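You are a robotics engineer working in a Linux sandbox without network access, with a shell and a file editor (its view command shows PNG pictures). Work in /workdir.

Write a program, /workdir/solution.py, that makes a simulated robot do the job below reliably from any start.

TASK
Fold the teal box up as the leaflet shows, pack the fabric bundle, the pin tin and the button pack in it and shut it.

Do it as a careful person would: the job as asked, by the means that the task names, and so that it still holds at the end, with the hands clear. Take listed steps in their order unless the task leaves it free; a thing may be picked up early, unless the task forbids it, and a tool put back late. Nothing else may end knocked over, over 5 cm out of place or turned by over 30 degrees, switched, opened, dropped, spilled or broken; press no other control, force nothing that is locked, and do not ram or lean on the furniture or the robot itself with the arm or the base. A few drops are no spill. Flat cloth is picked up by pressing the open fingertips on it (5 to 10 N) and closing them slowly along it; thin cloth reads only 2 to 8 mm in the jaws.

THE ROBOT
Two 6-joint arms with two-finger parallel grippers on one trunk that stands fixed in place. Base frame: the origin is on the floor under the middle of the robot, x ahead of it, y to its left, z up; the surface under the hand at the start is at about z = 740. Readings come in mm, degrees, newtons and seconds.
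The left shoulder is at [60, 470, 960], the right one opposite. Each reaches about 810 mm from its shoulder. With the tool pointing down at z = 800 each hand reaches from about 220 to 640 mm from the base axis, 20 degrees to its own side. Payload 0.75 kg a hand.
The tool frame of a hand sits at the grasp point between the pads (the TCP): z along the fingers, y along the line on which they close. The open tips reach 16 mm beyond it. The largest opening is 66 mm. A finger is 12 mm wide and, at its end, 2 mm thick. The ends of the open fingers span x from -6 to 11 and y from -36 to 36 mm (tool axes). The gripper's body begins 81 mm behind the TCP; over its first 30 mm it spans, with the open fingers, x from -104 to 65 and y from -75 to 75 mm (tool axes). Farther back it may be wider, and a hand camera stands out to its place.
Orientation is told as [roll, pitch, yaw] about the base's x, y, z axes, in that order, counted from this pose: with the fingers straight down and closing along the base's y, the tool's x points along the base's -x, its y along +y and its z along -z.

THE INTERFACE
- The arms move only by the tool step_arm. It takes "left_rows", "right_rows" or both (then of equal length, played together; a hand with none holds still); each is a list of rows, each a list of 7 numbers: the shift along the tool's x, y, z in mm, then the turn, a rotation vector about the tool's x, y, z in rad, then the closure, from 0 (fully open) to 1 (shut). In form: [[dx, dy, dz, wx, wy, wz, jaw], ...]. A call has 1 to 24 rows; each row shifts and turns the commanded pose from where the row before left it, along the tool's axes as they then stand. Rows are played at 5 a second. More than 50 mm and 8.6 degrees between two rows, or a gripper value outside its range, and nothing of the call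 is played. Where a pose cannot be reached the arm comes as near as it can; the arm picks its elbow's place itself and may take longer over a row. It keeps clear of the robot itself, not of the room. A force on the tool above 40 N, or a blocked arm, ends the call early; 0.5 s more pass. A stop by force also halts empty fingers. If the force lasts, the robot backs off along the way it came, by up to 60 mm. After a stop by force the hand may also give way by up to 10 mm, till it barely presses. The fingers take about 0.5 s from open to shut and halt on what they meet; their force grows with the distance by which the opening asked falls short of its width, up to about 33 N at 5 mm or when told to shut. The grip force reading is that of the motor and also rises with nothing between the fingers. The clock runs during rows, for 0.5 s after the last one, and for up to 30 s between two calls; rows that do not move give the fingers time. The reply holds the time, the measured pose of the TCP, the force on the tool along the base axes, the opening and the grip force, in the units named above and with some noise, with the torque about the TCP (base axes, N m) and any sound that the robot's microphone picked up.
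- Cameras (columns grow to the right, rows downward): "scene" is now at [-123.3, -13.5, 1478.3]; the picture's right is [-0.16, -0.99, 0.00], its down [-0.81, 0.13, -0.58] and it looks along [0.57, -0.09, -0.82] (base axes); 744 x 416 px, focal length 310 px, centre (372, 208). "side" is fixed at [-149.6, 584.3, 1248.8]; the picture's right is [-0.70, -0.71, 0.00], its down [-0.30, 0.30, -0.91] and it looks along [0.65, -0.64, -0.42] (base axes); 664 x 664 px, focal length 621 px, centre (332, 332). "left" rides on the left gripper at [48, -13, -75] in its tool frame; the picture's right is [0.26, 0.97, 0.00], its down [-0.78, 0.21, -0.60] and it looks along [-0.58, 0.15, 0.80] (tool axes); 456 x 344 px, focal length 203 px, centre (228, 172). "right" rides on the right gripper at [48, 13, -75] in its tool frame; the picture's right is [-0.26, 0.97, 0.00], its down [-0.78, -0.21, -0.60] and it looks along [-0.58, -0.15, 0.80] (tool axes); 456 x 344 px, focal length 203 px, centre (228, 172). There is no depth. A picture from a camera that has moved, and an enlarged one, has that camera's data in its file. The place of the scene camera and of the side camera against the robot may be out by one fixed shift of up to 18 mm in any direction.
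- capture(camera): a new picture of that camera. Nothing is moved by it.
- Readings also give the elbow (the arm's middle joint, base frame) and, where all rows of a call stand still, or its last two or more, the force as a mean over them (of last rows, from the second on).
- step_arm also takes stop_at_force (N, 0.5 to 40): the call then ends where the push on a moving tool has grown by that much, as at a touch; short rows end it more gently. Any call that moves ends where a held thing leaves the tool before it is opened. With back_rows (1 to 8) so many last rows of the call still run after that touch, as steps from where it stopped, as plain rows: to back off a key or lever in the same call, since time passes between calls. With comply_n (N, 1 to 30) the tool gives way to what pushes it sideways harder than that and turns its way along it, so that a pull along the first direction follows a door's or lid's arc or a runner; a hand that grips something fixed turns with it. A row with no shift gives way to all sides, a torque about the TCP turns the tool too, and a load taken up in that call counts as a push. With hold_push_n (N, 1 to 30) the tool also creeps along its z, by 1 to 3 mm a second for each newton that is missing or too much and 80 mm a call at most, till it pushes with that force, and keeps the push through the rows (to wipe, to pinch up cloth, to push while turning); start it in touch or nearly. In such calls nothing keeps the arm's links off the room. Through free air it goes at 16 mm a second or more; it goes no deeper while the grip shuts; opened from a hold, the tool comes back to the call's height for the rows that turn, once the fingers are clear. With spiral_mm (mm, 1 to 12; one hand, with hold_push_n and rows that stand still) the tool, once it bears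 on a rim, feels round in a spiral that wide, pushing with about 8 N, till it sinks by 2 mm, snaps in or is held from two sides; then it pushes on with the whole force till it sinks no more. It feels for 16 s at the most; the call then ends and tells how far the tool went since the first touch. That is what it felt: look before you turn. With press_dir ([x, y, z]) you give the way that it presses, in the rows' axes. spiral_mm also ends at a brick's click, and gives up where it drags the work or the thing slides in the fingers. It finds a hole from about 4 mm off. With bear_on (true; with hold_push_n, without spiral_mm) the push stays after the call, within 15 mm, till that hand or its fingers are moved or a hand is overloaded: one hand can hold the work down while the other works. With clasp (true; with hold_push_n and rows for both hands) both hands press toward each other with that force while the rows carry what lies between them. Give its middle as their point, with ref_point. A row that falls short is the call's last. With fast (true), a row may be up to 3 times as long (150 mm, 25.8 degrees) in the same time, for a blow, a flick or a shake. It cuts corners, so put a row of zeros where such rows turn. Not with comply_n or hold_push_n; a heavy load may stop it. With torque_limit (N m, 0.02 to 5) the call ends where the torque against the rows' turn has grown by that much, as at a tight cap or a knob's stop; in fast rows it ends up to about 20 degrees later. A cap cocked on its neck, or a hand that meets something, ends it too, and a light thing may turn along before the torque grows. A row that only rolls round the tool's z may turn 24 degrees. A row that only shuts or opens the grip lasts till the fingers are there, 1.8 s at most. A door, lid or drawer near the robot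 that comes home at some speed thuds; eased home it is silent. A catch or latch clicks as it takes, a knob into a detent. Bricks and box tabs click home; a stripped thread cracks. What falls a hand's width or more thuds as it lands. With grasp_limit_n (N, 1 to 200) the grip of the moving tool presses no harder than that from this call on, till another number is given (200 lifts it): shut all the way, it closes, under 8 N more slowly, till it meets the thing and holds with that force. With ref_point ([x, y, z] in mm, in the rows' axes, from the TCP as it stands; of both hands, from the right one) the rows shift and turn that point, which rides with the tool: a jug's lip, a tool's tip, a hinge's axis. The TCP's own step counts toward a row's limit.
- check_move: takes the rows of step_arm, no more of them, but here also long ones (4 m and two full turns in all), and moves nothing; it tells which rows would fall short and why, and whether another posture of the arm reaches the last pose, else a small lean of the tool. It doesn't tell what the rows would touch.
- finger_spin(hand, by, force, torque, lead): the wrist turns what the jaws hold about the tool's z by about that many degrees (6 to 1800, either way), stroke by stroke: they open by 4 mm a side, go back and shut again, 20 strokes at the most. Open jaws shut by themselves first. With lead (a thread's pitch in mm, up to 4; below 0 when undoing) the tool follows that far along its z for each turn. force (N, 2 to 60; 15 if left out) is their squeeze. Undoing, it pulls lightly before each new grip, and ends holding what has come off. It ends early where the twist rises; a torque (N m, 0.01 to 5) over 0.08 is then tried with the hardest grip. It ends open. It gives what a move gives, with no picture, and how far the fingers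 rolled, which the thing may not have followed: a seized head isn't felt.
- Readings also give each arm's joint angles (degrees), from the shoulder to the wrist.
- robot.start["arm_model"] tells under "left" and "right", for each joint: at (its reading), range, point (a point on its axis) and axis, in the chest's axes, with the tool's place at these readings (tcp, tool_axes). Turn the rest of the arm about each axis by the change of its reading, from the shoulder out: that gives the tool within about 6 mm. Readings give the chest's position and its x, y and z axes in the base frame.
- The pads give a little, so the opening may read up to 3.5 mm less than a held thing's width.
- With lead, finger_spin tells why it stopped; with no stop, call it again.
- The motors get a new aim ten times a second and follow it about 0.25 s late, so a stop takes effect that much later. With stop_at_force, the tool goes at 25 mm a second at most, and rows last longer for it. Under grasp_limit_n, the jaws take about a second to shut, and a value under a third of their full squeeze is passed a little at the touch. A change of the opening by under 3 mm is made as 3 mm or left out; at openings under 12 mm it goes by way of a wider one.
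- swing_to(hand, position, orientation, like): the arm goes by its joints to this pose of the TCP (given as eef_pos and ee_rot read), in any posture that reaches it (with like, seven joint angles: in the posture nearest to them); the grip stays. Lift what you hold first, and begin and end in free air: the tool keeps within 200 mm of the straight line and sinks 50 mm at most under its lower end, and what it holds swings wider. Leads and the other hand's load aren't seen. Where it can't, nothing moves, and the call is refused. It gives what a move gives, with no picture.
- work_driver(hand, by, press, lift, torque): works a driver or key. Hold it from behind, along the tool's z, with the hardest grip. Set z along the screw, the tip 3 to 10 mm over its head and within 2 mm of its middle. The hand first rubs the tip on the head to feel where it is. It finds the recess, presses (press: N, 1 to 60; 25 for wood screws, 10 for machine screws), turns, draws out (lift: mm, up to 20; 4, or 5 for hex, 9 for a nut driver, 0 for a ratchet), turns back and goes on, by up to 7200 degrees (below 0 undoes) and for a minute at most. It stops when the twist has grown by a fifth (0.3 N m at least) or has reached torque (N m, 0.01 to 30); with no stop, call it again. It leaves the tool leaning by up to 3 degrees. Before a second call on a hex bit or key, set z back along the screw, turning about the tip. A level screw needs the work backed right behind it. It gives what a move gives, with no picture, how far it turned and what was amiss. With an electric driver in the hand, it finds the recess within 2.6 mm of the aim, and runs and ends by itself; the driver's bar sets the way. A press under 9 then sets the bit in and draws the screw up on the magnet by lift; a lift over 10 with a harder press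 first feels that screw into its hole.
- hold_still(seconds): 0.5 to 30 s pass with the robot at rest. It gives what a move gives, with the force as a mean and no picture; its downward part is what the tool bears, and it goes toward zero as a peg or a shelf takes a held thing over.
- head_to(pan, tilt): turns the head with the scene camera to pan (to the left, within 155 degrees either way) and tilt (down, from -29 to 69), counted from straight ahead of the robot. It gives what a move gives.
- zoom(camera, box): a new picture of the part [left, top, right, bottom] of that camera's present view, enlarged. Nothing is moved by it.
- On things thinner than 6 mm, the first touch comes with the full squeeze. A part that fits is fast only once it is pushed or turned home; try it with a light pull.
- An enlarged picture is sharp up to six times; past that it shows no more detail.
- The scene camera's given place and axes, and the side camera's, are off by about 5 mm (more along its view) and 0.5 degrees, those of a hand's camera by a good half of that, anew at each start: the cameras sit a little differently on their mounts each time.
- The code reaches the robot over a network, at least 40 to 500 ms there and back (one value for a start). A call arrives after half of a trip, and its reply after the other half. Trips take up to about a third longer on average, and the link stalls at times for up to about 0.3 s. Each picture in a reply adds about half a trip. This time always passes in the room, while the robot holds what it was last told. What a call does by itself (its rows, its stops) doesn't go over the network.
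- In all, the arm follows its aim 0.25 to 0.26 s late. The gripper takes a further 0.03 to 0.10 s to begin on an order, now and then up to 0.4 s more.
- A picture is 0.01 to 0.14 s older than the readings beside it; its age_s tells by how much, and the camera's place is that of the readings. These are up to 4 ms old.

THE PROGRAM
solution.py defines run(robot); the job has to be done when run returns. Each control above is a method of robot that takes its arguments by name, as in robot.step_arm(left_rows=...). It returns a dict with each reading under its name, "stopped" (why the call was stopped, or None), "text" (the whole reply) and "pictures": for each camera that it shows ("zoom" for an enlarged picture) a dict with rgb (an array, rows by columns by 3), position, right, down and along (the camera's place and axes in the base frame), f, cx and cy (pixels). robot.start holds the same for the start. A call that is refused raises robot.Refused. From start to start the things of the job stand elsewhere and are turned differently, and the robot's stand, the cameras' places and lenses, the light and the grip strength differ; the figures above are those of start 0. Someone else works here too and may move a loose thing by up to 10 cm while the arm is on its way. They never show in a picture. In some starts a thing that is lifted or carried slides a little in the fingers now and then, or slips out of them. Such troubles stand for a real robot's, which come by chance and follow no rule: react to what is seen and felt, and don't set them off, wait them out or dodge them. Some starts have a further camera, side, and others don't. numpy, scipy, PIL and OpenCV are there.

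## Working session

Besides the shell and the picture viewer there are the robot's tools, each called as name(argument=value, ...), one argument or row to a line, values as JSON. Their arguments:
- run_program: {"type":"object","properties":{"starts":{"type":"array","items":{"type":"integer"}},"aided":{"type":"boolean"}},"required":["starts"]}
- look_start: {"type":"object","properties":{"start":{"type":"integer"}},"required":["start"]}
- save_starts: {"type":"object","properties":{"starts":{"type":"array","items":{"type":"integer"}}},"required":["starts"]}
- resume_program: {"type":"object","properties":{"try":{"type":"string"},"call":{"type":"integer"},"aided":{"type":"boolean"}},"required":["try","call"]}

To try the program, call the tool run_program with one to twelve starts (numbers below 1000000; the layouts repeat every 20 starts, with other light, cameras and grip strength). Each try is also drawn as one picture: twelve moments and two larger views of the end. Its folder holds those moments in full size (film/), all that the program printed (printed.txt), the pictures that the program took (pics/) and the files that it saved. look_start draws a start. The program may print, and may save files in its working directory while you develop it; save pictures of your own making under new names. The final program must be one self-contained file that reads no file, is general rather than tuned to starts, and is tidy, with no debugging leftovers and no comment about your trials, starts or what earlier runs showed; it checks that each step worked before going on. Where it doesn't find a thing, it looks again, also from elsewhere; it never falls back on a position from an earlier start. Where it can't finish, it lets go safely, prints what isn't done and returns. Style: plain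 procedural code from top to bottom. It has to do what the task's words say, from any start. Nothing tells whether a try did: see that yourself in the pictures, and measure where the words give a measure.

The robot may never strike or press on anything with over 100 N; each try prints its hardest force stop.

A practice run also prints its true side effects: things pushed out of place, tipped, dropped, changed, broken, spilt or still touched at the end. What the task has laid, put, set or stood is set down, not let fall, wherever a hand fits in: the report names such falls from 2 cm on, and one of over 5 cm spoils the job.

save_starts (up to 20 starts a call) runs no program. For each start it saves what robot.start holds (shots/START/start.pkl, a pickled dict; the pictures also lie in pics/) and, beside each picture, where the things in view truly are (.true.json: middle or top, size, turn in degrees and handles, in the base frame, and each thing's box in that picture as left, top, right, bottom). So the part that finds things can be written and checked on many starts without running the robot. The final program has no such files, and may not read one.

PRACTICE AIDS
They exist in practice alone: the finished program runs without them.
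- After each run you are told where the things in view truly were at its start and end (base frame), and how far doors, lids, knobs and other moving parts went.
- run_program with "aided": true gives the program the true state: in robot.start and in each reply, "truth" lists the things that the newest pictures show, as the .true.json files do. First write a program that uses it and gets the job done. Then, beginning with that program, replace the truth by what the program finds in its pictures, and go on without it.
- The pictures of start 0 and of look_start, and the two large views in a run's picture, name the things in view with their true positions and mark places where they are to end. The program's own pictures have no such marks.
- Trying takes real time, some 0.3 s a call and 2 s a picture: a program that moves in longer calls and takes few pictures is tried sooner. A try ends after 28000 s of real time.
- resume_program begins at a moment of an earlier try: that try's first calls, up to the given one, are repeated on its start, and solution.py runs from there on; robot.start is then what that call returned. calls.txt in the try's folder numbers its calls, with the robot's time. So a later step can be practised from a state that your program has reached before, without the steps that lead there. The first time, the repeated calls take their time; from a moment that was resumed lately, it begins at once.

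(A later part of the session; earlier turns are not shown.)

```bash
cd /workdir; ls; ls dev runs; cat mk.py; cat dev/base.py
```

```text
dev
mk.py
mont.py
pics
runs
shots
solution.py
start0
dev:
a1.py
a2.py
a3.py
a4.py
a5.py
base.py
dbg.py
e1.py
e2.py
e3.py
e4.py
e5.py
e6.py
kin.py
lib0.py
look.py
rect.py
t1.py
vis.py

runs:
003_start2
004_start2
005_start13
005_start6
006_start13
007_start13
008_start13
009_start13
009_start2
010_start2
011_start2
012_start2
#!/usr/bin/env python3
"""mk.py exp.py [run call] : builds solution.py from dev parts; with run+call embeds that checkpoint (resume(r) restores it)"""
import sys,base64,glob,pickle,os,zlib
parts=[p for p in ('base','look','track','fold','pack') if os.path.exists(f'dev/{p}.py')]
s=''.join(open(f'dev/{p}.py').read() for p in parts)+open('dev/dbg.py').read()
if len(sys.argv)>2:
    f=glob.glob(f'runs/{sys.argv[2]}*/ck{sys.argv[3]}.pkl')[0]; st=pickle.load(open(f,'rb'))
    for k,v in list(st.items()):
        if k.endswith(' view'): st[k]=dict(v,rgb=v['rgb']*0)
    st.pop('dcam',None)
    s+=f'''
CK={base64.b64encode(zlib.compress(pickle.dumps(st)))!r}
def resume(r):
    global robot
    import base64,zlib
    robot=Counting(r); NC[0]={sys.argv[3]}; state.update(pickle.loads(zlib.decompress(base64.b64decode(CK)))); state['outline']=outline_map()
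'''
    print(f)
open('solution.py','w').write(s+open(sys.argv[1]).read())
import numpy as np
import cv2
from scipy import ndimage
from scipy.optimize import least_squares
from scipy.spatial.transform import Rotation

HANDS = ("left", "right")
TABLE = 740.0
DOWN = np.diag([-1.0, 1.0, -1.0])

robot = None
state = {}


class Trouble(Exception):
    pass


# ---------------------------------------------------------------- small geometry

def turn(v):
    return cv2.Rodrigues(np.asarray(v, float))[0]


def turn_of(R):
    return Rotation.from_matrix(R).as_rotvec()


def rx(a):
    c, s = np.cos(a), np.sin(a)
    return np.array([[1, 0, 0], [0, c, -s], [0, s, c]])


def ry(a):
    c, s = np.cos(a), np.sin(a)
    return np.array([[c, 0, s], [0, 1, 0], [-s, 0, c]])


def rz(a):
    c, s = np.cos(a), np.sin(a)
    return np.array([[c, -s, 0], [s, c, 0], [0, 0, 1]])


def unit(v):
    v = np.asarray(v, float)
    return v / np.linalg.norm(v)


def wrap(a):
    return (a + np.pi) % (2 * np.pi) - np.pi


def sind(a):
    return np.sin(np.radians(a))


def cosd(a):
    return np.cos(np.radians(a))


# ---------------------------------------------------------------- arm model

SHOULDER = {"left": np.array([60.0, 470.0, 960.0]), "right": np.array([60.0, -470.0, 960.0])}
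UPPER_ARM = np.array([59.55, 0.0, 300.0])
FOREARM = 300.0
HAND = 199.7
FLANGE = np.array([[0, 0, 1.0], [0, 1, 0], [-1, 0, 0]])
TIP = np.array([3.0, 0.0, 16.0])
OPENING = 66.0
STIFFNESS = np.array([43, 265, 227, 10.4, 37, 10.4])
LIMITS = np.radians([[-175, -104, 2, -175, -105, -175], [175, 70, 178, 175, 126, 175]])


def chain(hand, q):
    """Elbow, wrist, TCP and tool axes for the joint angles q."""
    upper = rz(q[0]) @ ry(q[1])
    elbow = SHOULDER[hand] + upper @ UPPER_ARM
    fore = upper @ ry(q[2] - np.pi / 2)
    wrist = elbow + FOREARM * fore[:, 0]
    R = fore @ rx(q[3]) @ ry(q[4]) @ rx(q[5]) @ FLANGE
    return elbow, wrist, wrist + HAND * R[:, 2], R


def push_lead(hand, q, force):
    """How far the aim must lead each joint for the fingertips to push with `force`."""
    elbow, wrist, p, R = chain(hand, q)
    p = p + R @ TIP
    across = rz(q[0])[:, 1]
    fore = unit(wrist - elbow)
    joints = [(SHOULDER[hand], [0, 0, 1]), (SHOULDER[hand], across), (elbow, across), (wrist, fore),
              (wrist, turn(fore * q[3]) @ across), (wrist, R[:, 2])]
    return np.array([np.cross(p - at, force) @ axis for at, axis in joints]) / 1000 / STIFFNESS


def joints_for(hand, p, R, like):
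    """Joint angles of a TCP pose, in the wrist posture nearest to `like`; None if out of reach."""
    w = p - HAND * R[:, 2] - SHOULDER[hand]
    out = np.hypot(w[0], w[1])
    d = np.hypot(out, w[2])
    a = np.linalg.norm(UPPER_ARM)
    if d > a + FOREARM - 0.01:
        return None
    q0 = np.arctan2(w[1], w[0])
    rise = np.arctan2(w[2], out)
    q1 = np.pi / 2 - rise - np.arccos((a * a + d * d - FOREARM ** 2) / (2 * a * d)) - np.arctan2(UPPER_ARM[0], UPPER_ARM[2])
    dip = np.arccos((FOREARM ** 2 + d * d - a * a) / (2 * FOREARM * d)) - rise
    M = (rz(q0) @ ry(dip)).T @ R @ FLANGE.T
    wrist = np.array([np.arctan2(M[1, 0], -M[2, 0]), np.arccos(np.clip(M[0, 0], -1, 1)), np.arctan2(M[0, 1], M[0, 2])])
    both = [like[3:] + wrap(w - like[3:]) for w in (wrist, wrist * [1, -1, 1] + [np.pi, 0, np.pi])]
    return np.r_[q0, q1, dip - q1 + np.pi / 2, min(both, key=lambda w: np.abs(w - like[3:]).sum())]


def read_pose(hand, reply):
    R = Rotation.from_euler("xyz", reply[hand + "_ee_rot"], degrees=True).as_matrix() @ DOWN
    return np.array(reply[hand + "_eef_pos"], float), R


def read_joints(hand, reply):
    mirror = [-1, 1, 1, 1, 1, 1] if hand == "left" else [1, 1, 1, 1, 1, 1]
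    told = np.radians(np.array(reply[hand + "_joint angles"])[[0, 1, 3, 4, 5, 6]]) * mirror
    if hand == "left":
        told[[3, 5]] *= -1
    q = joints_for(hand, *read_pose(hand, reply), told)
    return told if q is None or abs(told[4]) < 0.1 else q


def tip_pose(hand, q):
    """Where the point between the fingertips truly is at the read joint angles q."""
    arm = state[hand]
    _, _, p, R = chain(hand, q + arm["offset"])
    return p + arm["shift"] + R @ TIP, R


def tip_joints(hand, p, R, like):
    arm = state[hand]
    q = joints_for(hand, p - arm["shift"] - R @ TIP, R, like + arm["offset"])
    return None if q is None else q - arm["offset"]


def tip(hand):
    return tip_pose(hand, state[hand]["q"])


def joint_load(hand, q):
    """Share of its usual gravity load that each joint bears; friction grows with it."""
    elbow, wrist, p, _ = chain(hand, q)
    out = np.array([np.cos(q[0]), np.sin(q[0]), 0])
    e, w, g = ((x - SHOULDER[hand]) @ out for x in (elbow, wrist, (wrist + p) / 2))
    shoulder = (0.85 * e + 0.45 * w + 0.9 * g) / 815
    bend = (0.45 * (w - e) + 0.9 * (g - e)) / 365
    return np.array([1, 0.25 + 0.75 * shoulder, 0.25 + 0.75 * bend, 1, 1, 1])


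# ---------------------------------------------------------------- moving

def begin(the_robot):
    global robot
    robot = the_robot
    state["reply"] = robot.start
    for hand in HANDS:
        q = read_joints(hand, robot.start)
        state[hand] = dict(q=q, goal=q, aim=read_pose(hand, robot.start), way=np.zeros(6), trim=np.zeros(6), gap=OPENING, push=np.zeros(3),
                           lag=np.radians([[0.18, 0.8, 0.55, 0.0, 0.48, 0.3], [-0.18, -1.3, -0.85, -0.5, -0.48, 0.0]]),
                           offset=np.zeros(6), shift=np.zeros(3), mount=np.zeros(6))


def note(reply):
    state["reply"] = reply
    for hand in HANDS:
        state[hand]["q"] = read_joints(hand, reply)


def joint_lead(hand, q, way):
    """How far the aim must lead each joint to overcome its friction."""
    lag = state[hand]["lag"]
    return (lag.mean(0) + way * (lag[0] - lag[1]) / 2) * joint_load(hand, q)


def row_to(hand, q, gap, push):
    """The row that takes the aim to where the joints come to stand at q."""
    arm = state[hand]
    way = np.clip(arm["way"] + (q - arm["goal"]) / np.radians([0.1, 0.15, 0.25, 0.3, 0.3, 0.3]), -1, 1)
    arm["trim"] = arm["trim"] * np.clip(1 - np.abs(way - arm["way"]), 0, 1) * np.exp(-np.abs(q - arm["goal"]) / 0.2)
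    arm.update(way=way, goal=q, gap=gap, push=push)
    _, _, p, R = chain(hand, q + joint_lead(hand, q, way) + push_lead(hand, q, push) + arm["trim"])
    p0, R0 = arm["aim"]
    arm["aim"] = (p, R)
    return np.r_[R0.T @ (p - p0), turn_of(R0.T @ R), np.clip(1 - gap / OPENING, 0, 1)]


def split_row(row, n):
    step = turn(row[3:6] / n)
    rows, shift = [], row[:3] / n
    for _ in range(n):
        rows.append([float(x) for x in np.r_[shift, row[3:6] / n, row[6]]])
        shift = step.T @ shift
    return rows


def take_up(hand):
    """After a call that ended early: goes on from where the hand stands."""
    state[hand].update(goal=state[hand]["q"], aim=read_pose(hand, state["reply"]), way=np.zeros(6), trim=np.zeros(6), push=np.zeros(3))


def play(tracks, **options):
    """Plays lists of (joint angles, finger gap), of equal length for both hands."""
    rows = {hand: [] for hand in tracks}
    for points in zip(*tracks.values()):
        long = [row_to(hand, *point) for hand, point in zip(tracks, points)]
        n = max(1 + int(max(np.linalg.norm(r[:3]) / 49, np.linalg.norm(r[3:6]) / 0.148)) for r in long)
        for hand, row in zip(tracks, long):
            rows[hand] += split_row(row, n)
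    count = len(next(iter(rows.values())))
    for k in range(0, count, 24):
        note(robot.step_arm(**{hand + "_rows": rows[hand][k:k + 24] for hand in rows}, **options))
        short = [key + str(value) for key, value in state["reply"].items() if "out of reach" in key]
        if state["reply"]["stopped"] or short:
            for hand in tracks:
                take_up(hand)
            return state["reply"]["stopped"] or short[0]
    return None


def goal(hand):
    return (*tip_pose(hand, state[hand]["goal"]), state[hand]["gap"], state[hand]["push"])


def lay_out(paths, speed):
    """Joint tracks along straight lines through the stations (tip point, tool axes, finger gap)."""
    last = {hand: goal(hand) for hand in paths}
    q = {hand: state[hand]["goal"] for hand in paths}
    tracks = {hand: [] for hand in paths}
    for k in range(max(map(len, paths.values()))):
        ends = {hand: (*path[min(k, len(path) - 1)], np.zeros(3))[:4] for hand, path in paths.items()}
        twist = {hand: turn_of(last[hand][1].T @ ends[hand][1]) for hand in paths}
        n = max(1 + int(max(np.linalg.norm(ends[h][0] - last[h][0]) / speed, np.linalg.norm(twist[h]) / 0.12,
                            np.linalg.norm(ends[h][3] - last[h][3]) / 4)) for h in paths)
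        for hand in paths:
            (p0, R0, g0, f0), (p1, _, g1, f1) = last[hand], ends[hand]
            for s in np.arange(1, n + 1) / n:
                q[hand] = tip_joints(hand, p0 + s * (p1 - p0), R0 @ turn(s * twist[hand]), q[hand])
                if q[hand] is None or (q[hand] < LIMITS[0]).any() or (q[hand] > LIMITS[1]).any():
                    raise Trouble(f"the {hand} hand can't reach {np.round(p1)}")
                tracks[hand].append((q[hand], g0 + s * (g1 - g0), f0 + s * (f1 - f0)))
        last = ends
    return tracks


def learn_friction(hand):
    arm = state[hand]
    aim = joints_for(hand, *arm["aim"], arm["q"])
    if aim is None:
        return
    seen = (aim - arm["q"]) / joint_load(hand, arm["q"])
    for j in range(6):
        if abs(arm["way"][j]) == 1:
            side = int(arm["way"][j] < 0)
            arm["lag"][side, j] += 0.3 * np.clip(seen[j] - arm["lag"][side, j], -0.012, 0.012)


def settle(hands, within=1.0, tries=4):
    """Corrects the aim in free air until the fingertips stand where they should."""
    for _ in range(tries):
        tracks = {}
        for hand in hands:
            arm = state[hand]
            if np.linalg.norm(tip(hand)[0] - goal(hand)[0]) <= within:
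                continue
            miss = arm["goal"] - arm["q"]
            acts = np.abs(miss) > np.radians([0.04, 0.04, 0.06, 0.12, 0.12, 0.5])
            same = miss * arm["way"] > 0
            before = joint_lead(hand, arm["goal"], arm["way"])
            arm["way"] = np.where(acts, np.sign(miss), arm["way"])
            change = joint_lead(hand, arm["goal"], arm["way"]) - before
            arm["trim"] = np.where(acts, np.where(same, arm["trim"] + miss - change, -0.12 * change), arm["trim"])
            tracks[hand] = [(arm["goal"], arm["gap"], arm["push"])] * 2
        if not tracks:
            return
        play(tracks)


def posture(hand, p, R):
    """The usual joint angles for a pose of the fingertips; None if there are none."""
    q = tip_joints(hand, p, R, np.radians([0, 0, 0, 0, 60, 0]))
    if q is not None and q[4] < 0 and abs(q[3]) > np.pi / 3:
        q = tip_joints(hand, p, R, q * [1, 1, 1, 1, -1, 1] + [0, 0, 0, np.pi, 0, np.pi])
    if q is not None:
        q = wrap(q)
    return None if q is None or (q < LIMITS[0]).any() or (q > LIMITS[1]).any() else q


def lay_out_by_joints(paths, speed):
    """Joint tracks that go from station to station with all joints turning evenly."""
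    last = {hand: (state[hand]["goal"], state[hand]["gap"]) for hand in paths}
    tracks = {hand: [] for hand in paths}
    for k in range(max(map(len, paths.values()))):
        ends = {}
        for hand, path in paths.items():
            p, R, gap = path[min(k, len(path) - 1)][:3]
            ends[hand] = (posture(hand, p, R), gap)
            if ends[hand][0] is None:
                raise Trouble(f"the {hand} hand can't reach {np.round(p)}")
        n = max(1 + int(max(np.linalg.norm(tip_pose(h, ends[h][0])[0] - tip_pose(h, last[h][0])[0]) / speed,
                            np.abs(ends[h][0] - last[h][0]).max() / 0.14)) for h in paths)
        for hand in paths:
            (q0, g0), (q1, g1) = last[hand], ends[hand]
            tracks[hand] += [(q0 + s * (q1 - q0), g0 + s * (g1 - g0), np.zeros(3)) for s in np.arange(1, n + 1) / n]
        last = ends
    return tracks


def move(speed=35, within=None, swing=False, **paths):
    options = {k: paths.pop(k) for k in list(paths) if k not in HANDS}
    paths = {hand: path if isinstance(path, list) else [path] for hand, path in paths.items()}
    tracks = (lay_out_by_joints if swing else lay_out)(paths, speed)
    if within:
        for track in tracks.values():
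            track.append(track[-1])
    stopped = play(tracks, **options)
    if stopped:
        raise Trouble(stopped)
    if within:
        for hand in paths:
            learn_friction(hand)
        settle(list(paths), within)


def axes(along, across):
    """Tool axes with the fingers along `along` and closing as nearly as can be along `across`."""
    z = unit(along)
    y = unit(np.asarray(across, float) - z * (z @ across))
    return np.array([np.cross(y, z), y, z]).T
```

```bash
cd /workdir; cat dev/look.py; cat dev/dbg.py; cat dev/e6.py; cat mont.py
```

```text
# ---------------------------------------------------------------- the blank and the cameras

CARD = 3.0
HALF_OUTLINE = [(0, -193), (27, -193), (29.3, -196.3), (60.3, -196.3), (63, -193), (75.7, -193), (78.6, -138.7), (83, -138.7),
                (83, -86.6), (85, -86.6), (85, -143), (120.3, -143), (130.3, -123), (130.3, -84), (132.5, -84), (132.5, 83.7),
                (130.3, 83.7), (130.3, 121.4), (120.3, 141.7), (85, 141.7), (85, 84), (81.5, 84), (81.5, 137.8), (77.2, 137.8),
                (77.2, 143.6), (84, 145.2), (91.8, 149), (103.3, 161.3), (111.8, 175), (120, 191.6), (120, 277.4), (78, 293.8),
                (77.5, 301.5), (72.3, 301.5), (60.7, 343.8), (0, 343.8)]
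SLOT = [(26.4, -82.4), (63.1, -82.4), (63.1, -77.8), (26.4, -77.8)]
MAP_CORNER = np.array([-240.0, -300.0])
MAP_SCALE = 3


def outline_map():
    """Signed distance to the flat blank's outline, on a grid in the blank's own frame."""
    inside = np.zeros((750 * MAP_SCALE, 480 * MAP_SCALE), np.uint8)
    for shape, value in ((HALF_OUTLINE, 1), (SLOT, 0)):
        for side in (1, -1):
            corners = (np.array(shape) * [side, 1] - MAP_CORNER) * MAP_SCALE
            cv2.fillPoly(inside, [np.round(corners * 16).astype(np.int32)], value, shift=4)
    return (cv2.distanceTransform(1 - inside, cv2.DIST_L2, 5) - cv2.distanceTransform(inside, cv2.DIST_L2, 5)) / MAP_SCALE


def off_outline(xy):
    grid = (xy - MAP_CORNER) * MAP_SCALE
    return ndimage.map_coordinates(state["outline"], [grid[..., 1], grid[..., 0]], order=1, mode="nearest")


def camera_pose(name, picture, q=None):
    """Place and axes (right, down, along) of a picture's camera, corrected by the calibration."""
    at = np.array(picture["position"], float)
    A = Rotation.from_matrix(np.array([picture["right"], picture["down"], picture["along"]], float).T).as_matrix()
    if name == "scene":
        return at + state["scene"][:3], A @ turn(state["scene"][3:])
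    q = state[name]["q"] if q is None else q
    _, _, told, T = chain(name, q)
    p, R = tip_pose(name, q)
    mount = state[name]["mount"]
    return p + R @ (T.T @ (at - told) + mount[:3] - TIP), R @ turn(mount[3:]) @ T.T @ A


def take(name, around=None, radius=None):
    """A picture with its calibrated camera; enlarged to the ball of `radius` about `around` if given."""
    if around is None:
        picture = robot.capture(camera=name)["pictures"][name]
        state[name + " view"] = picture
    else:
        whole = dict(state[name + " view"])
        whole["at"], whole["axes"] = camera_pose(name, whole)
        height, width = whole["rgb"].shape[:2]
        half = min(max(radius * whole["f"] / np.linalg.norm(around - whole["at"]), height / 12), height / 2)
        half = np.array([half * width / height, half])
        middle = np.clip(project(whole, around), half, [width, height] - half)
        picture = robot.zoom(camera=name, box=[int(x) for x in np.r_[middle - half, middle + half]])["pictures"]["zoom"]
    picture = dict(picture, name=name)
    picture["at"], picture["axes"] = camera_pose(name, picture)
    return picture


def project(picture, points):
    local = (np.asarray(points, float) - picture["at"]) @ picture["axes"]
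    return local[..., :2] / local[..., 2:] * picture["f"] + [picture["cx"], picture["cy"]]


def sight_lines(picture, pixels):
    flat = (np.asarray(pixels, float) - [picture["cx"], picture["cy"]]) / picture["f"]
    return np.concatenate([flat, np.ones_like(flat[..., :1])], -1)


def on_level(picture, pixels, z):
    lines = sight_lines(picture, pixels) @ picture["axes"].T
    return picture["at"] + lines * (z - picture["at"][2]) / np.minimum(lines[..., 2:], -1e-3)


def teal_mask(picture):
    rgb = cv2.GaussianBlur(picture["rgb"].astype(np.float32), (0, 0), 0.7)
    r, g, b = np.moveaxis(rgb, 2, 0)
    return (((g + b) / 2 - r) / (rgb.mean(2) + 20) > 0.25) & (g > 0.85 * b) & (b > 0.7 * g), rgb


def blank_edge(picture):
    """Sub-pixel points where the large teal patches border on something light."""
    mask, rgb = teal_mask(picture)
    count, labels, stats, _ = cv2.connectedComponentsWithStats(mask.astype(np.uint8))
    if count < 2:
        return np.zeros((0, 2)), mask
    mask = np.isin(labels, 1 + np.flatnonzero(stats[1:, 4] > 0.15 * stats[1:, 4].max()))
    contours, _ = cv2.findContours(mask.astype(np.uint8), cv2.RETR_LIST, cv2.CHAIN_APPROX_NONE)
    points = np.concatenate(contours)[:, 0]
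    points = points[(points > 5).all(1) & (points < np.array(mask.shape[::-1]) - 6).all(1)]
    dy, dx = np.gradient(cv2.GaussianBlur(mask.astype(np.float32), (0, 0), 1.5))
    outward = -np.c_[dx[points[:, 1], points[:, 0]], dy[points[:, 1], points[:, 0]]]
    outward /= np.linalg.norm(outward, axis=1, keepdims=True) + 1e-9
    steps = np.arange(-4, 4.1, 0.5)
    across = points[:, None] + outward[:, None] * steps[:, None]
    r, g, b = (ndimage.map_coordinates(rgb[..., k], [across[..., 1], across[..., 0]], order=1) for k in range(3))
    teal = (g + b) / 2 - r
    clear = (r[:, -1] > 0.9 * g[:, 0]) & (teal[:, 0] - teal[:, -1] > 12)
    share = np.clip((teal - teal[:, -1:]) / np.maximum(teal[:, :1] - teal[:, -1:], 1), 0, 1)
    return (points + outward * (steps[0] + 0.5 * (share.sum(1) - 0.5))[:, None])[clear] + 0.5, mask


def slope(function, x, step):
    return np.array([(function(x + d) - function(x - d)) / (2 * step) for d in np.eye(len(x)) * step]).T


def robust_fit(function, x, scales):
    for scale in scales:
        fit = least_squares(function, x, lambda x: slope(function, x, 0.3), loss="cauchy", f_scale=scale, max_nfev=30)
        x = fit.x
    return fit


def find_blank(picture):
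    """Middle of the floor panel and turn (x, y, angle) of the flat blank, or None."""
    pixels, mask = blank_edge(picture)
    if len(pixels) < 150:
        return None
    edge = on_level(picture, pixels[::max(1, len(pixels) // 400)], TABLE + CARD)[:, :2]
    middle = np.median(on_level(picture, np.argwhere(mask)[::20, ::-1], TABLE + CARD)[:, :2], 0)

    def misses(x):
        return off_outline((edge - x[:2]) @ rz(x[2] / 200)[:2, :2])

    guesses = [np.r_[middle + [dx, dy] - rz(a)[:2, 1] * 70, a * 200]
               for a in np.radians(np.arange(0, 360, 6)) for dx in range(-60, 61, 20) for dy in range(-60, 61, 20)]
    guesses.sort(key=lambda x: np.minimum(np.abs(misses(x)), 15).mean())
    fit = min((robust_fit(misses, x, (8, 2)) for x in guesses[:5]), key=lambda fit: fit.cost)
    return fit.x / [1, 1, 200] if np.mean(np.abs(fit.fun) < 8) > 0.7 else None


def blank_frame(place):
    return np.array([place[0], place[1], TABLE]), rz(place[2])


def camera_over_blank(picture, place):
    """The camera's pose in the blank's frame, from the outline, with its weights; None if unclear."""
    pixels, _ = blank_edge(picture)
    if len(pixels) < 120:
        return None
    lines = sight_lines(picture, pixels[::max(1, len(pixels) // 500)])
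    origin, B = blank_frame(place)
    at, A = B.T @ (picture["at"] - origin), B.T @ picture["axes"]

    def misses(x):
        rays = lines @ (turn(x[3:] / 200) @ A).T
        depth = (CARD - at[2] - x[2]) / np.minimum(rays[:, 2], -0.05)
        return np.r_[off_outline((at + x[:3] + rays * depth[:, None])[:, :2]) * picture["f"] / depth, 0.03 * x]

    for start in [np.zeros(6)] + list(np.eye(6)[3:] * 20) + list(np.eye(6)[3:] * -20):
        fit = robust_fit(misses, start, (10, 3, 0.7))
        if np.mean(np.abs(fit.fun[:-6]) < 1.2) > 0.78:
            spread = 4 * np.linalg.inv(fit.jac.T @ fit.jac) + 0.09 * np.eye(6)
            return at + fit.x[:3], turn(fit.x[3:] / 200) @ A, np.linalg.cholesky(np.linalg.inv(spread)).T
    return None


def set_calibration(x):
    """Unpacks the calibration numbers, each in units of its expected size."""
    state["scene"] = x[:6] * np.r_[[12] * 3, [0.009] * 3]
    for hand, y in zip(HANDS, x[6:36].reshape(2, 15)):
        offset = y[:6] * np.radians([1, 0.4, 0.4, 4, 4, 5])
        ahead = np.radians([0, 10, 110, 0, 60, 0])
        shift = chain(hand, ahead)[2] - chain(hand, ahead + offset)[2] + 2.5 * y[6:9]
        state[hand].update(offset=offset, shift=shift, mount=y[9:] * np.r_[[3] * 3, [0.005] * 3])


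def fit_calibration(views, places):
    """Joint offsets, camera mounts and the blank's places that agree best with all views."""
    def misses(x):
        set_calibration(x[:36])
        out = [x[:36]]
        for name, picture, q, index, (at, A, weights) in views:
            origin, B = blank_frame(x[36:].reshape(-1, 3)[index] / [1, 1, 200])
            p, R = camera_pose(name, picture, q)
            out.append(weights @ np.r_[B.T @ (p - origin) - at, 200 * turn_of(B.T @ R @ A.T)])
        return np.concatenate(out)

    x = np.r_[state["calibration"], (np.array(places) * [1, 1, 200]).ravel()]
    fit = least_squares(misses, x, loss="soft_l1", f_scale=3, max_nfev=12)
    state["calibration"] = fit.x[:36]
    set_calibration(fit.x[:36])
    return list(fit.x[36:].reshape(-1, 3) / [1, 1, 200]), np.sqrt(np.mean(fit.fun[36:] ** 2))


def rest_station(hand):
    return np.array([330.0, 400.0 if hand == "left" else -400.0, 980.0]), DOWN, OPENING


def look_for_blank():
    for _ in range(3):
        place = find_blank(take("scene"))
        if place is not None:
            origin, B = blank_frame(place)
            picture = take("scene", origin + B @ [0, 70, 0], 210)
            seen = camera_over_blank(picture, place)
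            if seen:
                return place, picture, seen
        move(**{hand: (rest_station(hand)[0] + [-40, 100 if hand == "left" else -100, 0], DOWN, OPENING) for hand in HANDS})
    raise Trouble("the flat box isn't to be seen")


def survey_stations(hand, place):
    """Poses of varied lean and roll from which the hand's camera sees much of the blank's outline."""
    origin, B = blank_frame(place)
    side = 1 if hand == "left" else -1
    stations = []
    for out, across, roll, height, shift in ((10, 0, 0, 230, 0), (25, 25, -50, 150, -50), (15, 0, -115, 130, 40), (25, -25, -50, 110, 70),
                                             (10, -30, 0, 90, 0), (-5, 0, 50, 120, 60), (15, 0, 115, 110, -30), (30, 22, 50, 130, 0)):
        target = origin + B @ [0, shift - 30 * side, 0]
        heading = np.arctan2(*(target - SHOULDER[hand])[1::-1])
        R = rz(heading) @ ry(np.radians(-out)) @ rx(np.radians(across)) @ DOWN @ rz(np.radians(roll) * side)
        view = R @ [-0.45, 0, 0.89]
        p = target + view * height / view[2]
        p[0] = max(p[0], 300)
        back = unit((SHOULDER[hand] - p) * [1, 1, 0])
        while np.linalg.norm(p - (HAND + TIP[2]) * R[:, 2] - SHOULDER[hand]) > 565:
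            p = p + 10 * back
        if posture(hand, p, R) is not None:
            stations.append((p, R, OPENING))
    return stations


def calibrate():
    """Finds the blank and, with it as the target, the true geometry of both arms and the cameras."""
    state["outline"] = outline_map()
    state["calibration"] = np.zeros(36)
    set_calibration(state["calibration"])
    move(**{hand: rest_station(hand) for hand in HANDS}, within=5)
    note(robot.head_to(pan=0, tilt=54))
    place, picture, seen = look_for_blank()
    places, views = [place], [("scene", picture, None, 0, seen)]
    for hand in HANDS:
        for _ in range(3):
            found = []
            for station in survey_stations(hand, places[-1]):
                move(**{hand: station}, speed=45, within=50, swing=True)
                picture = take(hand)
                seen = camera_over_blank(picture, places[-1])
                if seen:
                    found.append((hand, picture, state[hand]["q"], len(places) - 1, seen))
                    if len(found) in (1, 3):
                        places, _ = fit_calibration(views + found, places)
            move(**{hand: rest_station(hand)}, speed=45, swing=True)
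            place, picture, seen = look_for_blank()
            if np.linalg.norm((place - places[-1])[:2]) < 4 and abs(wrap(place[2] - places[-1][2])) < 0.02 and len(found) >= 5:
                views += found
                break
            places.append(place)
            views.append(("scene", picture, None, len(places) - 1, seen))
        else:
            raise Trouble(f"the {hand} arm can't be calibrated")
        places, miss = fit_calibration(views, places)
    state["box"] = blank_frame(places[-1])
    return miss, len(views)

import pickle
np.set_printoptions(precision=1, suppress=True, linewidth=200)
CAL={13:{'right':([-0.82,0.11,0.07,3.3,3.66,-0.91],[14.62,-2.97,2.17],[-4.2,-1.8,0,0,0,0]),'left':([-0.22,0.08,-0.1,1.75,1.08,1.04],[0.87,-2.68,-1.63],[0.9,-2.3,-1.5,0,0,0])}}
def setcal(n):
    for h,(o,s,m) in CAL[n].items(): state[h].update(offset=np.radians(o),shift=np.array(s,float),mount=np.array(m,float))
def dproj(pic,P):
    d=np.array(P,float)-pic['position']; z=d@pic['along']
    return np.stack([pic['cx']+pic['f']*(d@pic['right'])/z,pic['cy']+pic['f']*(d@pic['down'])/z],-1)
TRUE={}
def snap(tag,P=None,half=130,cam='scene',names=None):
    P=state['box'][0] if P is None else P
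    if cam in HANDS: r=robot.capture(camera=cam)
    else:
        if cam not in state.setdefault('dcam',{}):
            state['dcam'][cam]=robot.start['pictures'][cam] if cam in robot.start.get('pictures',{}) else robot.capture(camera=cam)['pictures'][cam]
        pic=state['dcam'][cam]; u,v=dproj(pic,P); H,W=pic['rgb'].shape[:2]
        s=half*pic['f']/np.linalg.norm(np.array(P)-pic['position'])
        r=robot.zoom(camera=cam,box=[int(max(0,u-s*W/H)),int(max(0,v-s)),int(min(W,u+s*W/H)),int(min(H,v+s))])
    out=[]
    for t in r.get('truth',[]):
        TRUE[t['name']]=t
        if t['name']=='teal box': out.insert(0,f"box {t['centre']} y{t['yaw']} t{t['tilt']}")
        elif 'now' in t and abs(t['now'])>1: out.append(''.join(w[0] for w in t['name'].split()[2:]).upper()+f"={t['now']:.0f}")
    print(f"[{NC[0]}] {tag}:",*out)
    return r
def truebox():
    t=TRUE['teal box']; state['box']=(np.array([*t['centre'][:2],740.]),rz(np.radians(t['yaw'])))
def show(tag,*hs):
    c,B=state.get('box',(np.zeros(3),np.eye(3)))
    for h in hs or HANDS:
        p,R=tip(h); g=goal(h)
        print(f"[{NC[0]}] {tag} {h[0]} p={B.T@(p-c)} err={B.T@(p-g[0])} q={np.degrees(state[h]['q']).round(0)} F={B.T@np.array(state['reply'][h+'_wrist_force'])} w={state['reply'][h+'_width']}", *[l for l in state['reply']['text'].split('\n') if 'sound' in l or 'click' in l or 'heard' in l])
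NC=[0]
class Counting:
    def __init__(s,r): s.r=r; s.start=r.start; s.Refused=r.Refused
    def __getattr__(s,k):
        f=getattr(s.r,k)
        def g(**kw):
            o=f(**kw); NC[0]+=1; return o
        return g
def checkpoint():
    pickle.dump({k:v for k,v in state.items() if k not in('outline',) and not k.startswith('_')},open(f'ck{NC[0]}.pkl','wb')); print('CHECKPOINT',NC[0])
def W(*p): return state['box'][0]+state['box'][1]@np.array(p,float)
def Dv(*p): return state['box'][1]@np.array(p,float)
def run(r):
    resume(r); take('right')
    hp=W(0,-45,3); out=unit((hp-SHOULDER['left'])*[1,1,0])
    RL=axes(out*sind(45)+[0,0,-cosd(45)],np.cross([0,0,1],out))
    def f(X,Y,Z,F=(0,0,0),gap=66): return (W(X,Y,Z)-RR[:,1]*gap/2,RR,gap,Dv(*F))
    first=True; Y=40
    for t,N in ((20,8),(5,8),(40,8)):
        RR=axes(Dv(-sind(t),0,-cosd(t)),Dv(1,0,0))
        if t==40: RR=axes(Dv(-sind(t),-0.0,-cosd(t)),Dv(1,0,0))@ry(np.radians(0))
        if first:
            move(left=(hp+[0,0,30],RL,40),right=f(145,Y,40),within=1,swing=True); show('hold')
            move(left=[(hp+[0,0,2],RL,40),(hp+[0,0,2],RL,40,np.array([0,0,-22.]))],speed=8); show('hold','left'); first=False
        move(right=f(145,Y,30))
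        move(right=f(145,Y,0,(0,0,-3)),speed=5); show('sc','right')
        move(right=f(133,Y,0,(0,0,-2)),speed=3); show('sc','right')
        move(right=f(132,Y,0,(-N,0,-2)),speed=3); show('sc','right')
        for z in (0,1.5,3,5,9):
            move(right=f(132-z*0.15,Y,z,(-N,0,0)),speed=1); show(f't{t} z{z}','right')
            take('right',tip('right')[0]+RR[:,1]*33,15); snap(f'z{z}',cam='right')
        move(right=f(135,Y,20),speed=8); snap('end'); truebox()
import sys
from PIL import Image, ImageDraw
def mont(files, out, cols=2, scale=1.0, labels=None):
    ims=[Image.open(f).convert('RGB') for f in files]
    w=int(max(i.width for i in ims)*scale); h=int(max(i.height for i in ims)*scale)
    rows=(len(ims)+cols-1)//cols
    M=Image.new('RGB',(w*cols,h*rows))
    for k,i in enumerate(ims):
        i=i.resize((int(i.width*scale),int(i.height*scale)),Image.LANCZOS)
        ImageDraw.Draw(i).text((3,3),labels[k] if labels else files[k][-30:],fill=(255,255,0))
        M.paste(i,((k%cols)*w,(k//cols)*h))
    M.save(out)
if __name__=='__main__':
    mont(sys.argv[4:],sys.argv[1],int(sys.argv[2]),float(sys.argv[3]))
```

```bash
cd /workdir; ls pics shots/2 shots/2/pics runs/012_start2 runs/012_start2/pics | head -80; cat shots/2/pics/*scene.true.json | head -120
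```

```text
pics:
m.png

runs/012_start2:
calls.txt
film
film.png
pics
printed.txt
solution.py

runs/012_start2/pics:
056_zoom.json
056_zoom.png
057_right.json
057_right.png
072_zoom.json
072_zoom.png
073_right.json
073_right.png
075_zoom.json
075_zoom.png
076_right.json
076_right.png
078_zoom.json
078_zoom.png
080_right.json
080_right.png
082_zoom.json
082_zoom.png
083_right.json
083_right.png
085_zoom.json
085_zoom.png
086_right.json
086_right.png
089_scene.json
089_scene.png
090_zoom.json
090_zoom.png
097_zoom.json
097_zoom.png
098_right.json
098_right.png
100_zoom.json
100_zoom.png
101_right.json
101_right.png
104_zoom.json
104_zoom.png
105_right.json
105_right.png
107_zoom.json
107_zoom.png
108_right.json
108_right.png
110_zoom.json
110_zoom.png
111_right.json
111_right.png
114_zoom.json
114_zoom.png

shots/2:
pics
start.pkl

shots/2/pics:
000_left.json
000_left.png
000_left.true.json
000_right.json
000_right.png
000_right.true.json
000_scene.json
000_scene.png
000_scene.true.json
000_side.json
000_side.png
000_side.true.json
{"time_s": 0.0, "things": [{"name": "teal box", "centre": [459.0, -90.0, 741.0], "size": [163.0, 173.0, 3.0], "yaw": -150.0, "tilt": 0, "foot_top_z": [740.0, 743.0], "box": [421, 195, 500, 252]}, {"name": "fabric bundle", "centre": [353.0, 280.0, 749.0], "size": [85.0, 50.0, 18.0], "yaw": 127.0, "tilt": 0, "foot_top_z": [740.0, 758.0], "box": [309, 211, 342, 236]}, {"name": "teal box inside", "top": [459.0, -91.0, 743.0], "size": [136.0, 136.0], "yaw": -150.0}, {"name": "pin tin", "centre": [455.0, 275.0, 749.0], "size": [51.0, 51.0, 18.0], "yaw": -37.0, "tilt": 0, "foot_top_z": [740.0, 758.0], "box": [330, 190, 347, 206]}, {"name": "button pack", "centre": [601.0, 262.0, 749.0], "size": [55.0, 40.0, 18.0], "yaw": -54.0, "tilt": 0, "foot_top_z":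 [740.0, 758.0], "box": [346, 159, 366, 174]}, {"name": "teal box right front ear", "centre": [310.0, -46.0, 741.0], "handles": [[302.0, -24.0, 741.0]], "moves": "turns", "axis": [0.87, 0.5, 0.0], "pivot": [324.0, -71.0, 741.0], "now": -0.0, "shut_open": [90.0, 0.0], "box": [423, 253, 451, 272]}, {"name": "teal box front wall", "centre": [403.0, 8.0, 741.0], "moves": "turns", "axis": [0.87, 0.5, 0.0], "pivot": [416.0, -15.0, 741.0], "now": -0.0, "shut_open": [90.0, 0.0], "box": [404, 207, 443, 257]}, {"name": "teal box wall top", "centre": [388.0, 33.0, 741.0], "moves": "turns", "axis": [0.87, 0.5, 0.0], "pivot": [390.0, 30.0, 741.0], "now": -0.0, "shut_open": [90.0, 0.0], "box": [403, 211, 424, 257]}, {"name": "teal box right side", "centre": [366.0, -143.0, 741.0], "moves": "turns", "axis": [-0.5, 0.87, 0.0], "pivot": [388.0, -130.0, 741.0], "now": -0.0, "shut_open": [90.0, 0.0], "box": [444, 238, 509, 269]}, {"name": "teal box inner wall", "centre": [374.0, 57.0, 741.0], "handles": [[366.0, 72.0, 741.0]], "moves": "turns", "axis": [0.87, 0.5, 0.0], "pivot": [387.0, 35.0, 741.0], "now": -0.0, "shut_open": [90.0, 0.0], "box": [387, 212, 422, 260]}, {"name": "teal box left front ear", "centre": [495.0, 61.0, 741.0], "handles": [[475.0, 76.0, 741.0]], "moves": "turns", "axis": [0.87, 0.5, 0.0], "pivot": [511.0, 36.0, 741.0], "now": -0.0, "shut_open": [90.0, 0.0], "box": [399, 195, 421, 211]}, {"name": "teal box left side", "centre": [552.0, -36.0, 741.0], "moves": "turns", "axis": [0.5, -0.87, 0.0], "pivot": [529.0, -49.0, 741.0], "now": -0.0, "shut_open": [90.0, 0.0], "box": [416, 184, 472, 207]}, {"name": "teal box right back ear", "centre": [422.0, -240.0, 741.0], "handles": [[436.0, -257.0, 741.0]], "moves": "turns", "axis": [-0.87, -0.5, 0.0], "pivot": [407.0, -216.0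, 741.0], "now": 0.0, "shut_open": [90.0, 0.0], "box": [500, 234, 526, 253]}, {"name": "teal box back wall", "centre": [515.0, -187.0, 741.0], "moves": "turns", "axis": [-0.87, -0.5, 0.0], "pivot": [502.0, -165.0, 741.0], "now": -0.0, "shut_open": [90.0, 0.0], "box": [473, 195, 517, 238]}, {"name": "teal box left back ear", "centre": [607.0, -133.0, 741.0], "handles": [[609.0, -157.0, 741.0]], "moves": "turns", "axis": [-0.87, -0.5, 0.0], "pivot": [594.0, -108.0, 741.0], "now": 0.0, "shut_open": [90.0, 0.0], "box": [465, 182, 479, 195]}, {"name": "teal box right lid wing", "centre": [486.0, -331.0, 741.0], "handles": [[478.0, -349.0, 741.0]], "moves": "turns", "axis": [-0.5, 0.87, 0.0], "pivot": [501.0, -318.0, 741.0], "now": 0.0, "shut_open": [90.0, 0.0], "box": [518, 221, 568, 241]}]}
```

View /workdir/start0/pics/000_scene.png

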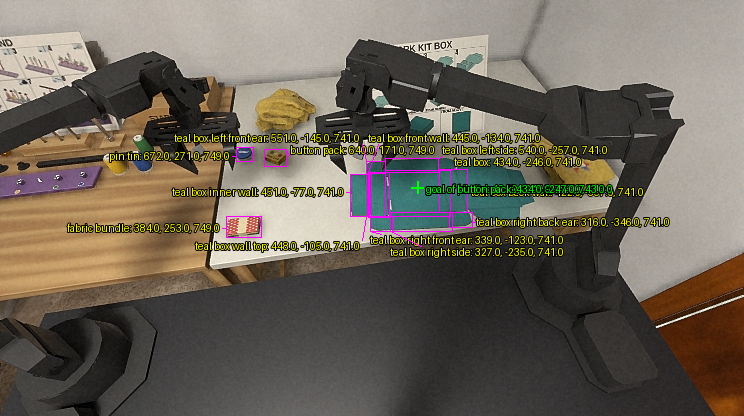

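```bash
cd /workdir; python3 mont.py pics/m.png 3 0.9 runs/012_start2/pics/{072_zoom,073_right,085_zoom,086_right,090_zoom,110_zoom}.png; cat runs/012_start2/printed.txt | cut -c1-200 | head -60
```

```text
[49] hold l p=[ -2.1 -44.6  33. ] err=[-2.1  0.4 -0. ] q=[-54.  47.  82.  -0.   4.  -2.] F=[-1.1 11.7 -6.5] w=39.0
[49] hold r p=[112.2  39.5  53.6] err=[-1.8 -0.5  2.3] q=[ 44.  21. 117. -11.  25. -66.] F=[-1.8 -1.9  3.9] w=66.0
[50] hold l p=[ -1.4 -46.8   7.3] err=[-1.4 -1.8  2.3] q=[-54.  50.  81.   6.   4.  -8.] F=[-0.  12.9 24.2] w=39.0
[52] sc r p=[114.9  39.9  11.7] err=[ 0.9 -0.1  0.4] q=[ 44.  27. 117. -15.  19. -62.] F=[ 0.3 -0.1  8.5] w=66.0
[53] sc r p=[106.   39.2  11.5] err=[ 4.  -0.8  0.2] q=[ 44.  28. 115. -14.  20. -63.] F=[17.5  2.1 14.3] w=66.0
[54] sc r p=[96.9 41.1 12.4] err=[-4.1  1.1  1.1] q=[ 43.  29. 114. -15.  20. -63.] F=[20.5  1.9  7.7] w=66.0
[55] t20 z0 r p=[94.3 42.6 13.2] err=[-6.7  2.6  1.9] q=[ 43.  29. 114. -15.  19. -64.] F=[16.1  2.6  4.9] w=66.0
[57] z0: box [462.0, -85.0, 741.0] y-148.0 t0
[58] t20 z1.5 r p=[93.8 42.8 13.2] err=[-7.   2.8  0.4] q=[ 43.  29. 114. -15.  19. -64.] F=[11.7  0.7 -3.7] w=66.0
[60] z1.5: box [462.0, -85.0, 741.0] y-148.0 t0
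[61] t20 z3 r p=[93.6 43.3 13.3] err=[-6.9  3.3 -1. ] q=[ 43.  29. 114. -15.  19. -63.] F=[12.   2.2 -8.5] w=66.0
[63] z3: box [462.0, -85.0, 741.0] y-148.0 t0
[64] t20 z5 r p=[93.3 43.2 15.7] err=[-6.9  3.2 -0.6] q=[ 43.  29. 114. -15.  20. -64.] F=[12.4  1.1 -8.8] w=66.0
[66] z5: box [462.0, -85.0, 741.0] y-148.0 t0 RS=4
[67] t20 z9 r p=[92.7 43.2 19.7] err=[-6.9  3.2 -0.6] q=[ 43.  28. 114. -14.  20. -65.] F=[ 12.8   2.1 -10.2] w=66.0
[69] z9: box [462.0, -85.0, 741.0] y-148.0 t0 RS=8
[72] end: box [462.0, -85.0, 741.0] y-148.0 t0
[74] sc r p=[110.8  37.6   3.1] err=[-1.3 -2.4  0.2] q=[ 42.  34. 102.  -1.  41. -79.] F=[-2.3 -0.5  7. ] w=66.0
[75] sc r p=[105.4  37.    2.5] err=[ 5.3 -3.  -0.4] q=[ 42.  36.  99.  -1.  43. -80.] F=[18.   0.5 10. ] w=66.0
[76] sc r p=[94.  41.3  3.6] err=[-5.1  1.3  0.7] q=[ 41.  36.  98.  -1.  42. -80.] F=[22.9 -0.2  7.2] w=66.0
[77] t5 z0 r p=[92.3 42.6  3.8] err=[-6.8  2.6  1. ] q=[ 41.  36.  98.  -1.  42. -80.] F=[21.5  0.8  4.5] w=66.0
[79] z0: box [466.0, -82.0, 741.0] y-146.0 t0
[80] t5 z1.5 r p=[91.4 43.2  3.9] err=[-7.5  3.2 -0.5] q=[ 41.  36.  98.  -2.  41. -80.] F=[10.6  0.4 -3.2] w=66.0
[82] z1.5: box [466.0, -82.0, 741.0] y-146.0 t0
[83] t5 z3 r p=[90.8 43.4  4.7] err=[-7.9  3.4 -1.2] q=[ 41.  36.  98.  -2.  41. -80.] F=[ 8.5  0.1 -8.9] w=66.0
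[85] z3: box [466.0, -82.0, 741.0] y-146.0 t0 RS=2
[86] t5 z5 r p=[90.2 43.9  5.3] err=[-8.1  3.9 -2.6] q=[ 41.  36.  98.  -2.  41. -80.] F=[11.2  0.9 -8.4] w=66.0
[88] z5: box [466.0, -82.0, 741.0] y-146.0 t0 RS=2
[89] t5 z9 r p=[90.1 44.1  8.8] err=[-7.7  4.1 -3.1] q=[ 41.  35.  98.  -2.  42. -80.] F=[12.1  1.1 -9.1] w=66.0
[91] z9: box [466.0, -82.0, 741.0] y-146.0 t0 RS=6
[93] end: box [466.0, -82.0, 741.0] y-146.0 t0
Traceback (most recent call last):
  File "solution.py", line 653, in run
    move(right=f(145,Y,30))
    ~~~~^^^^^^^^^^^^^^^^^^^
  File "solution.py", line 321, in move
    raise Trouble(stopped)
<run_path>.Trouble: right hand out of reach, approached as far as the arm canrow 6 (row 6: the arm can't take that pose from this posture; short by 6.0 mm and 6.0 degrees)
```

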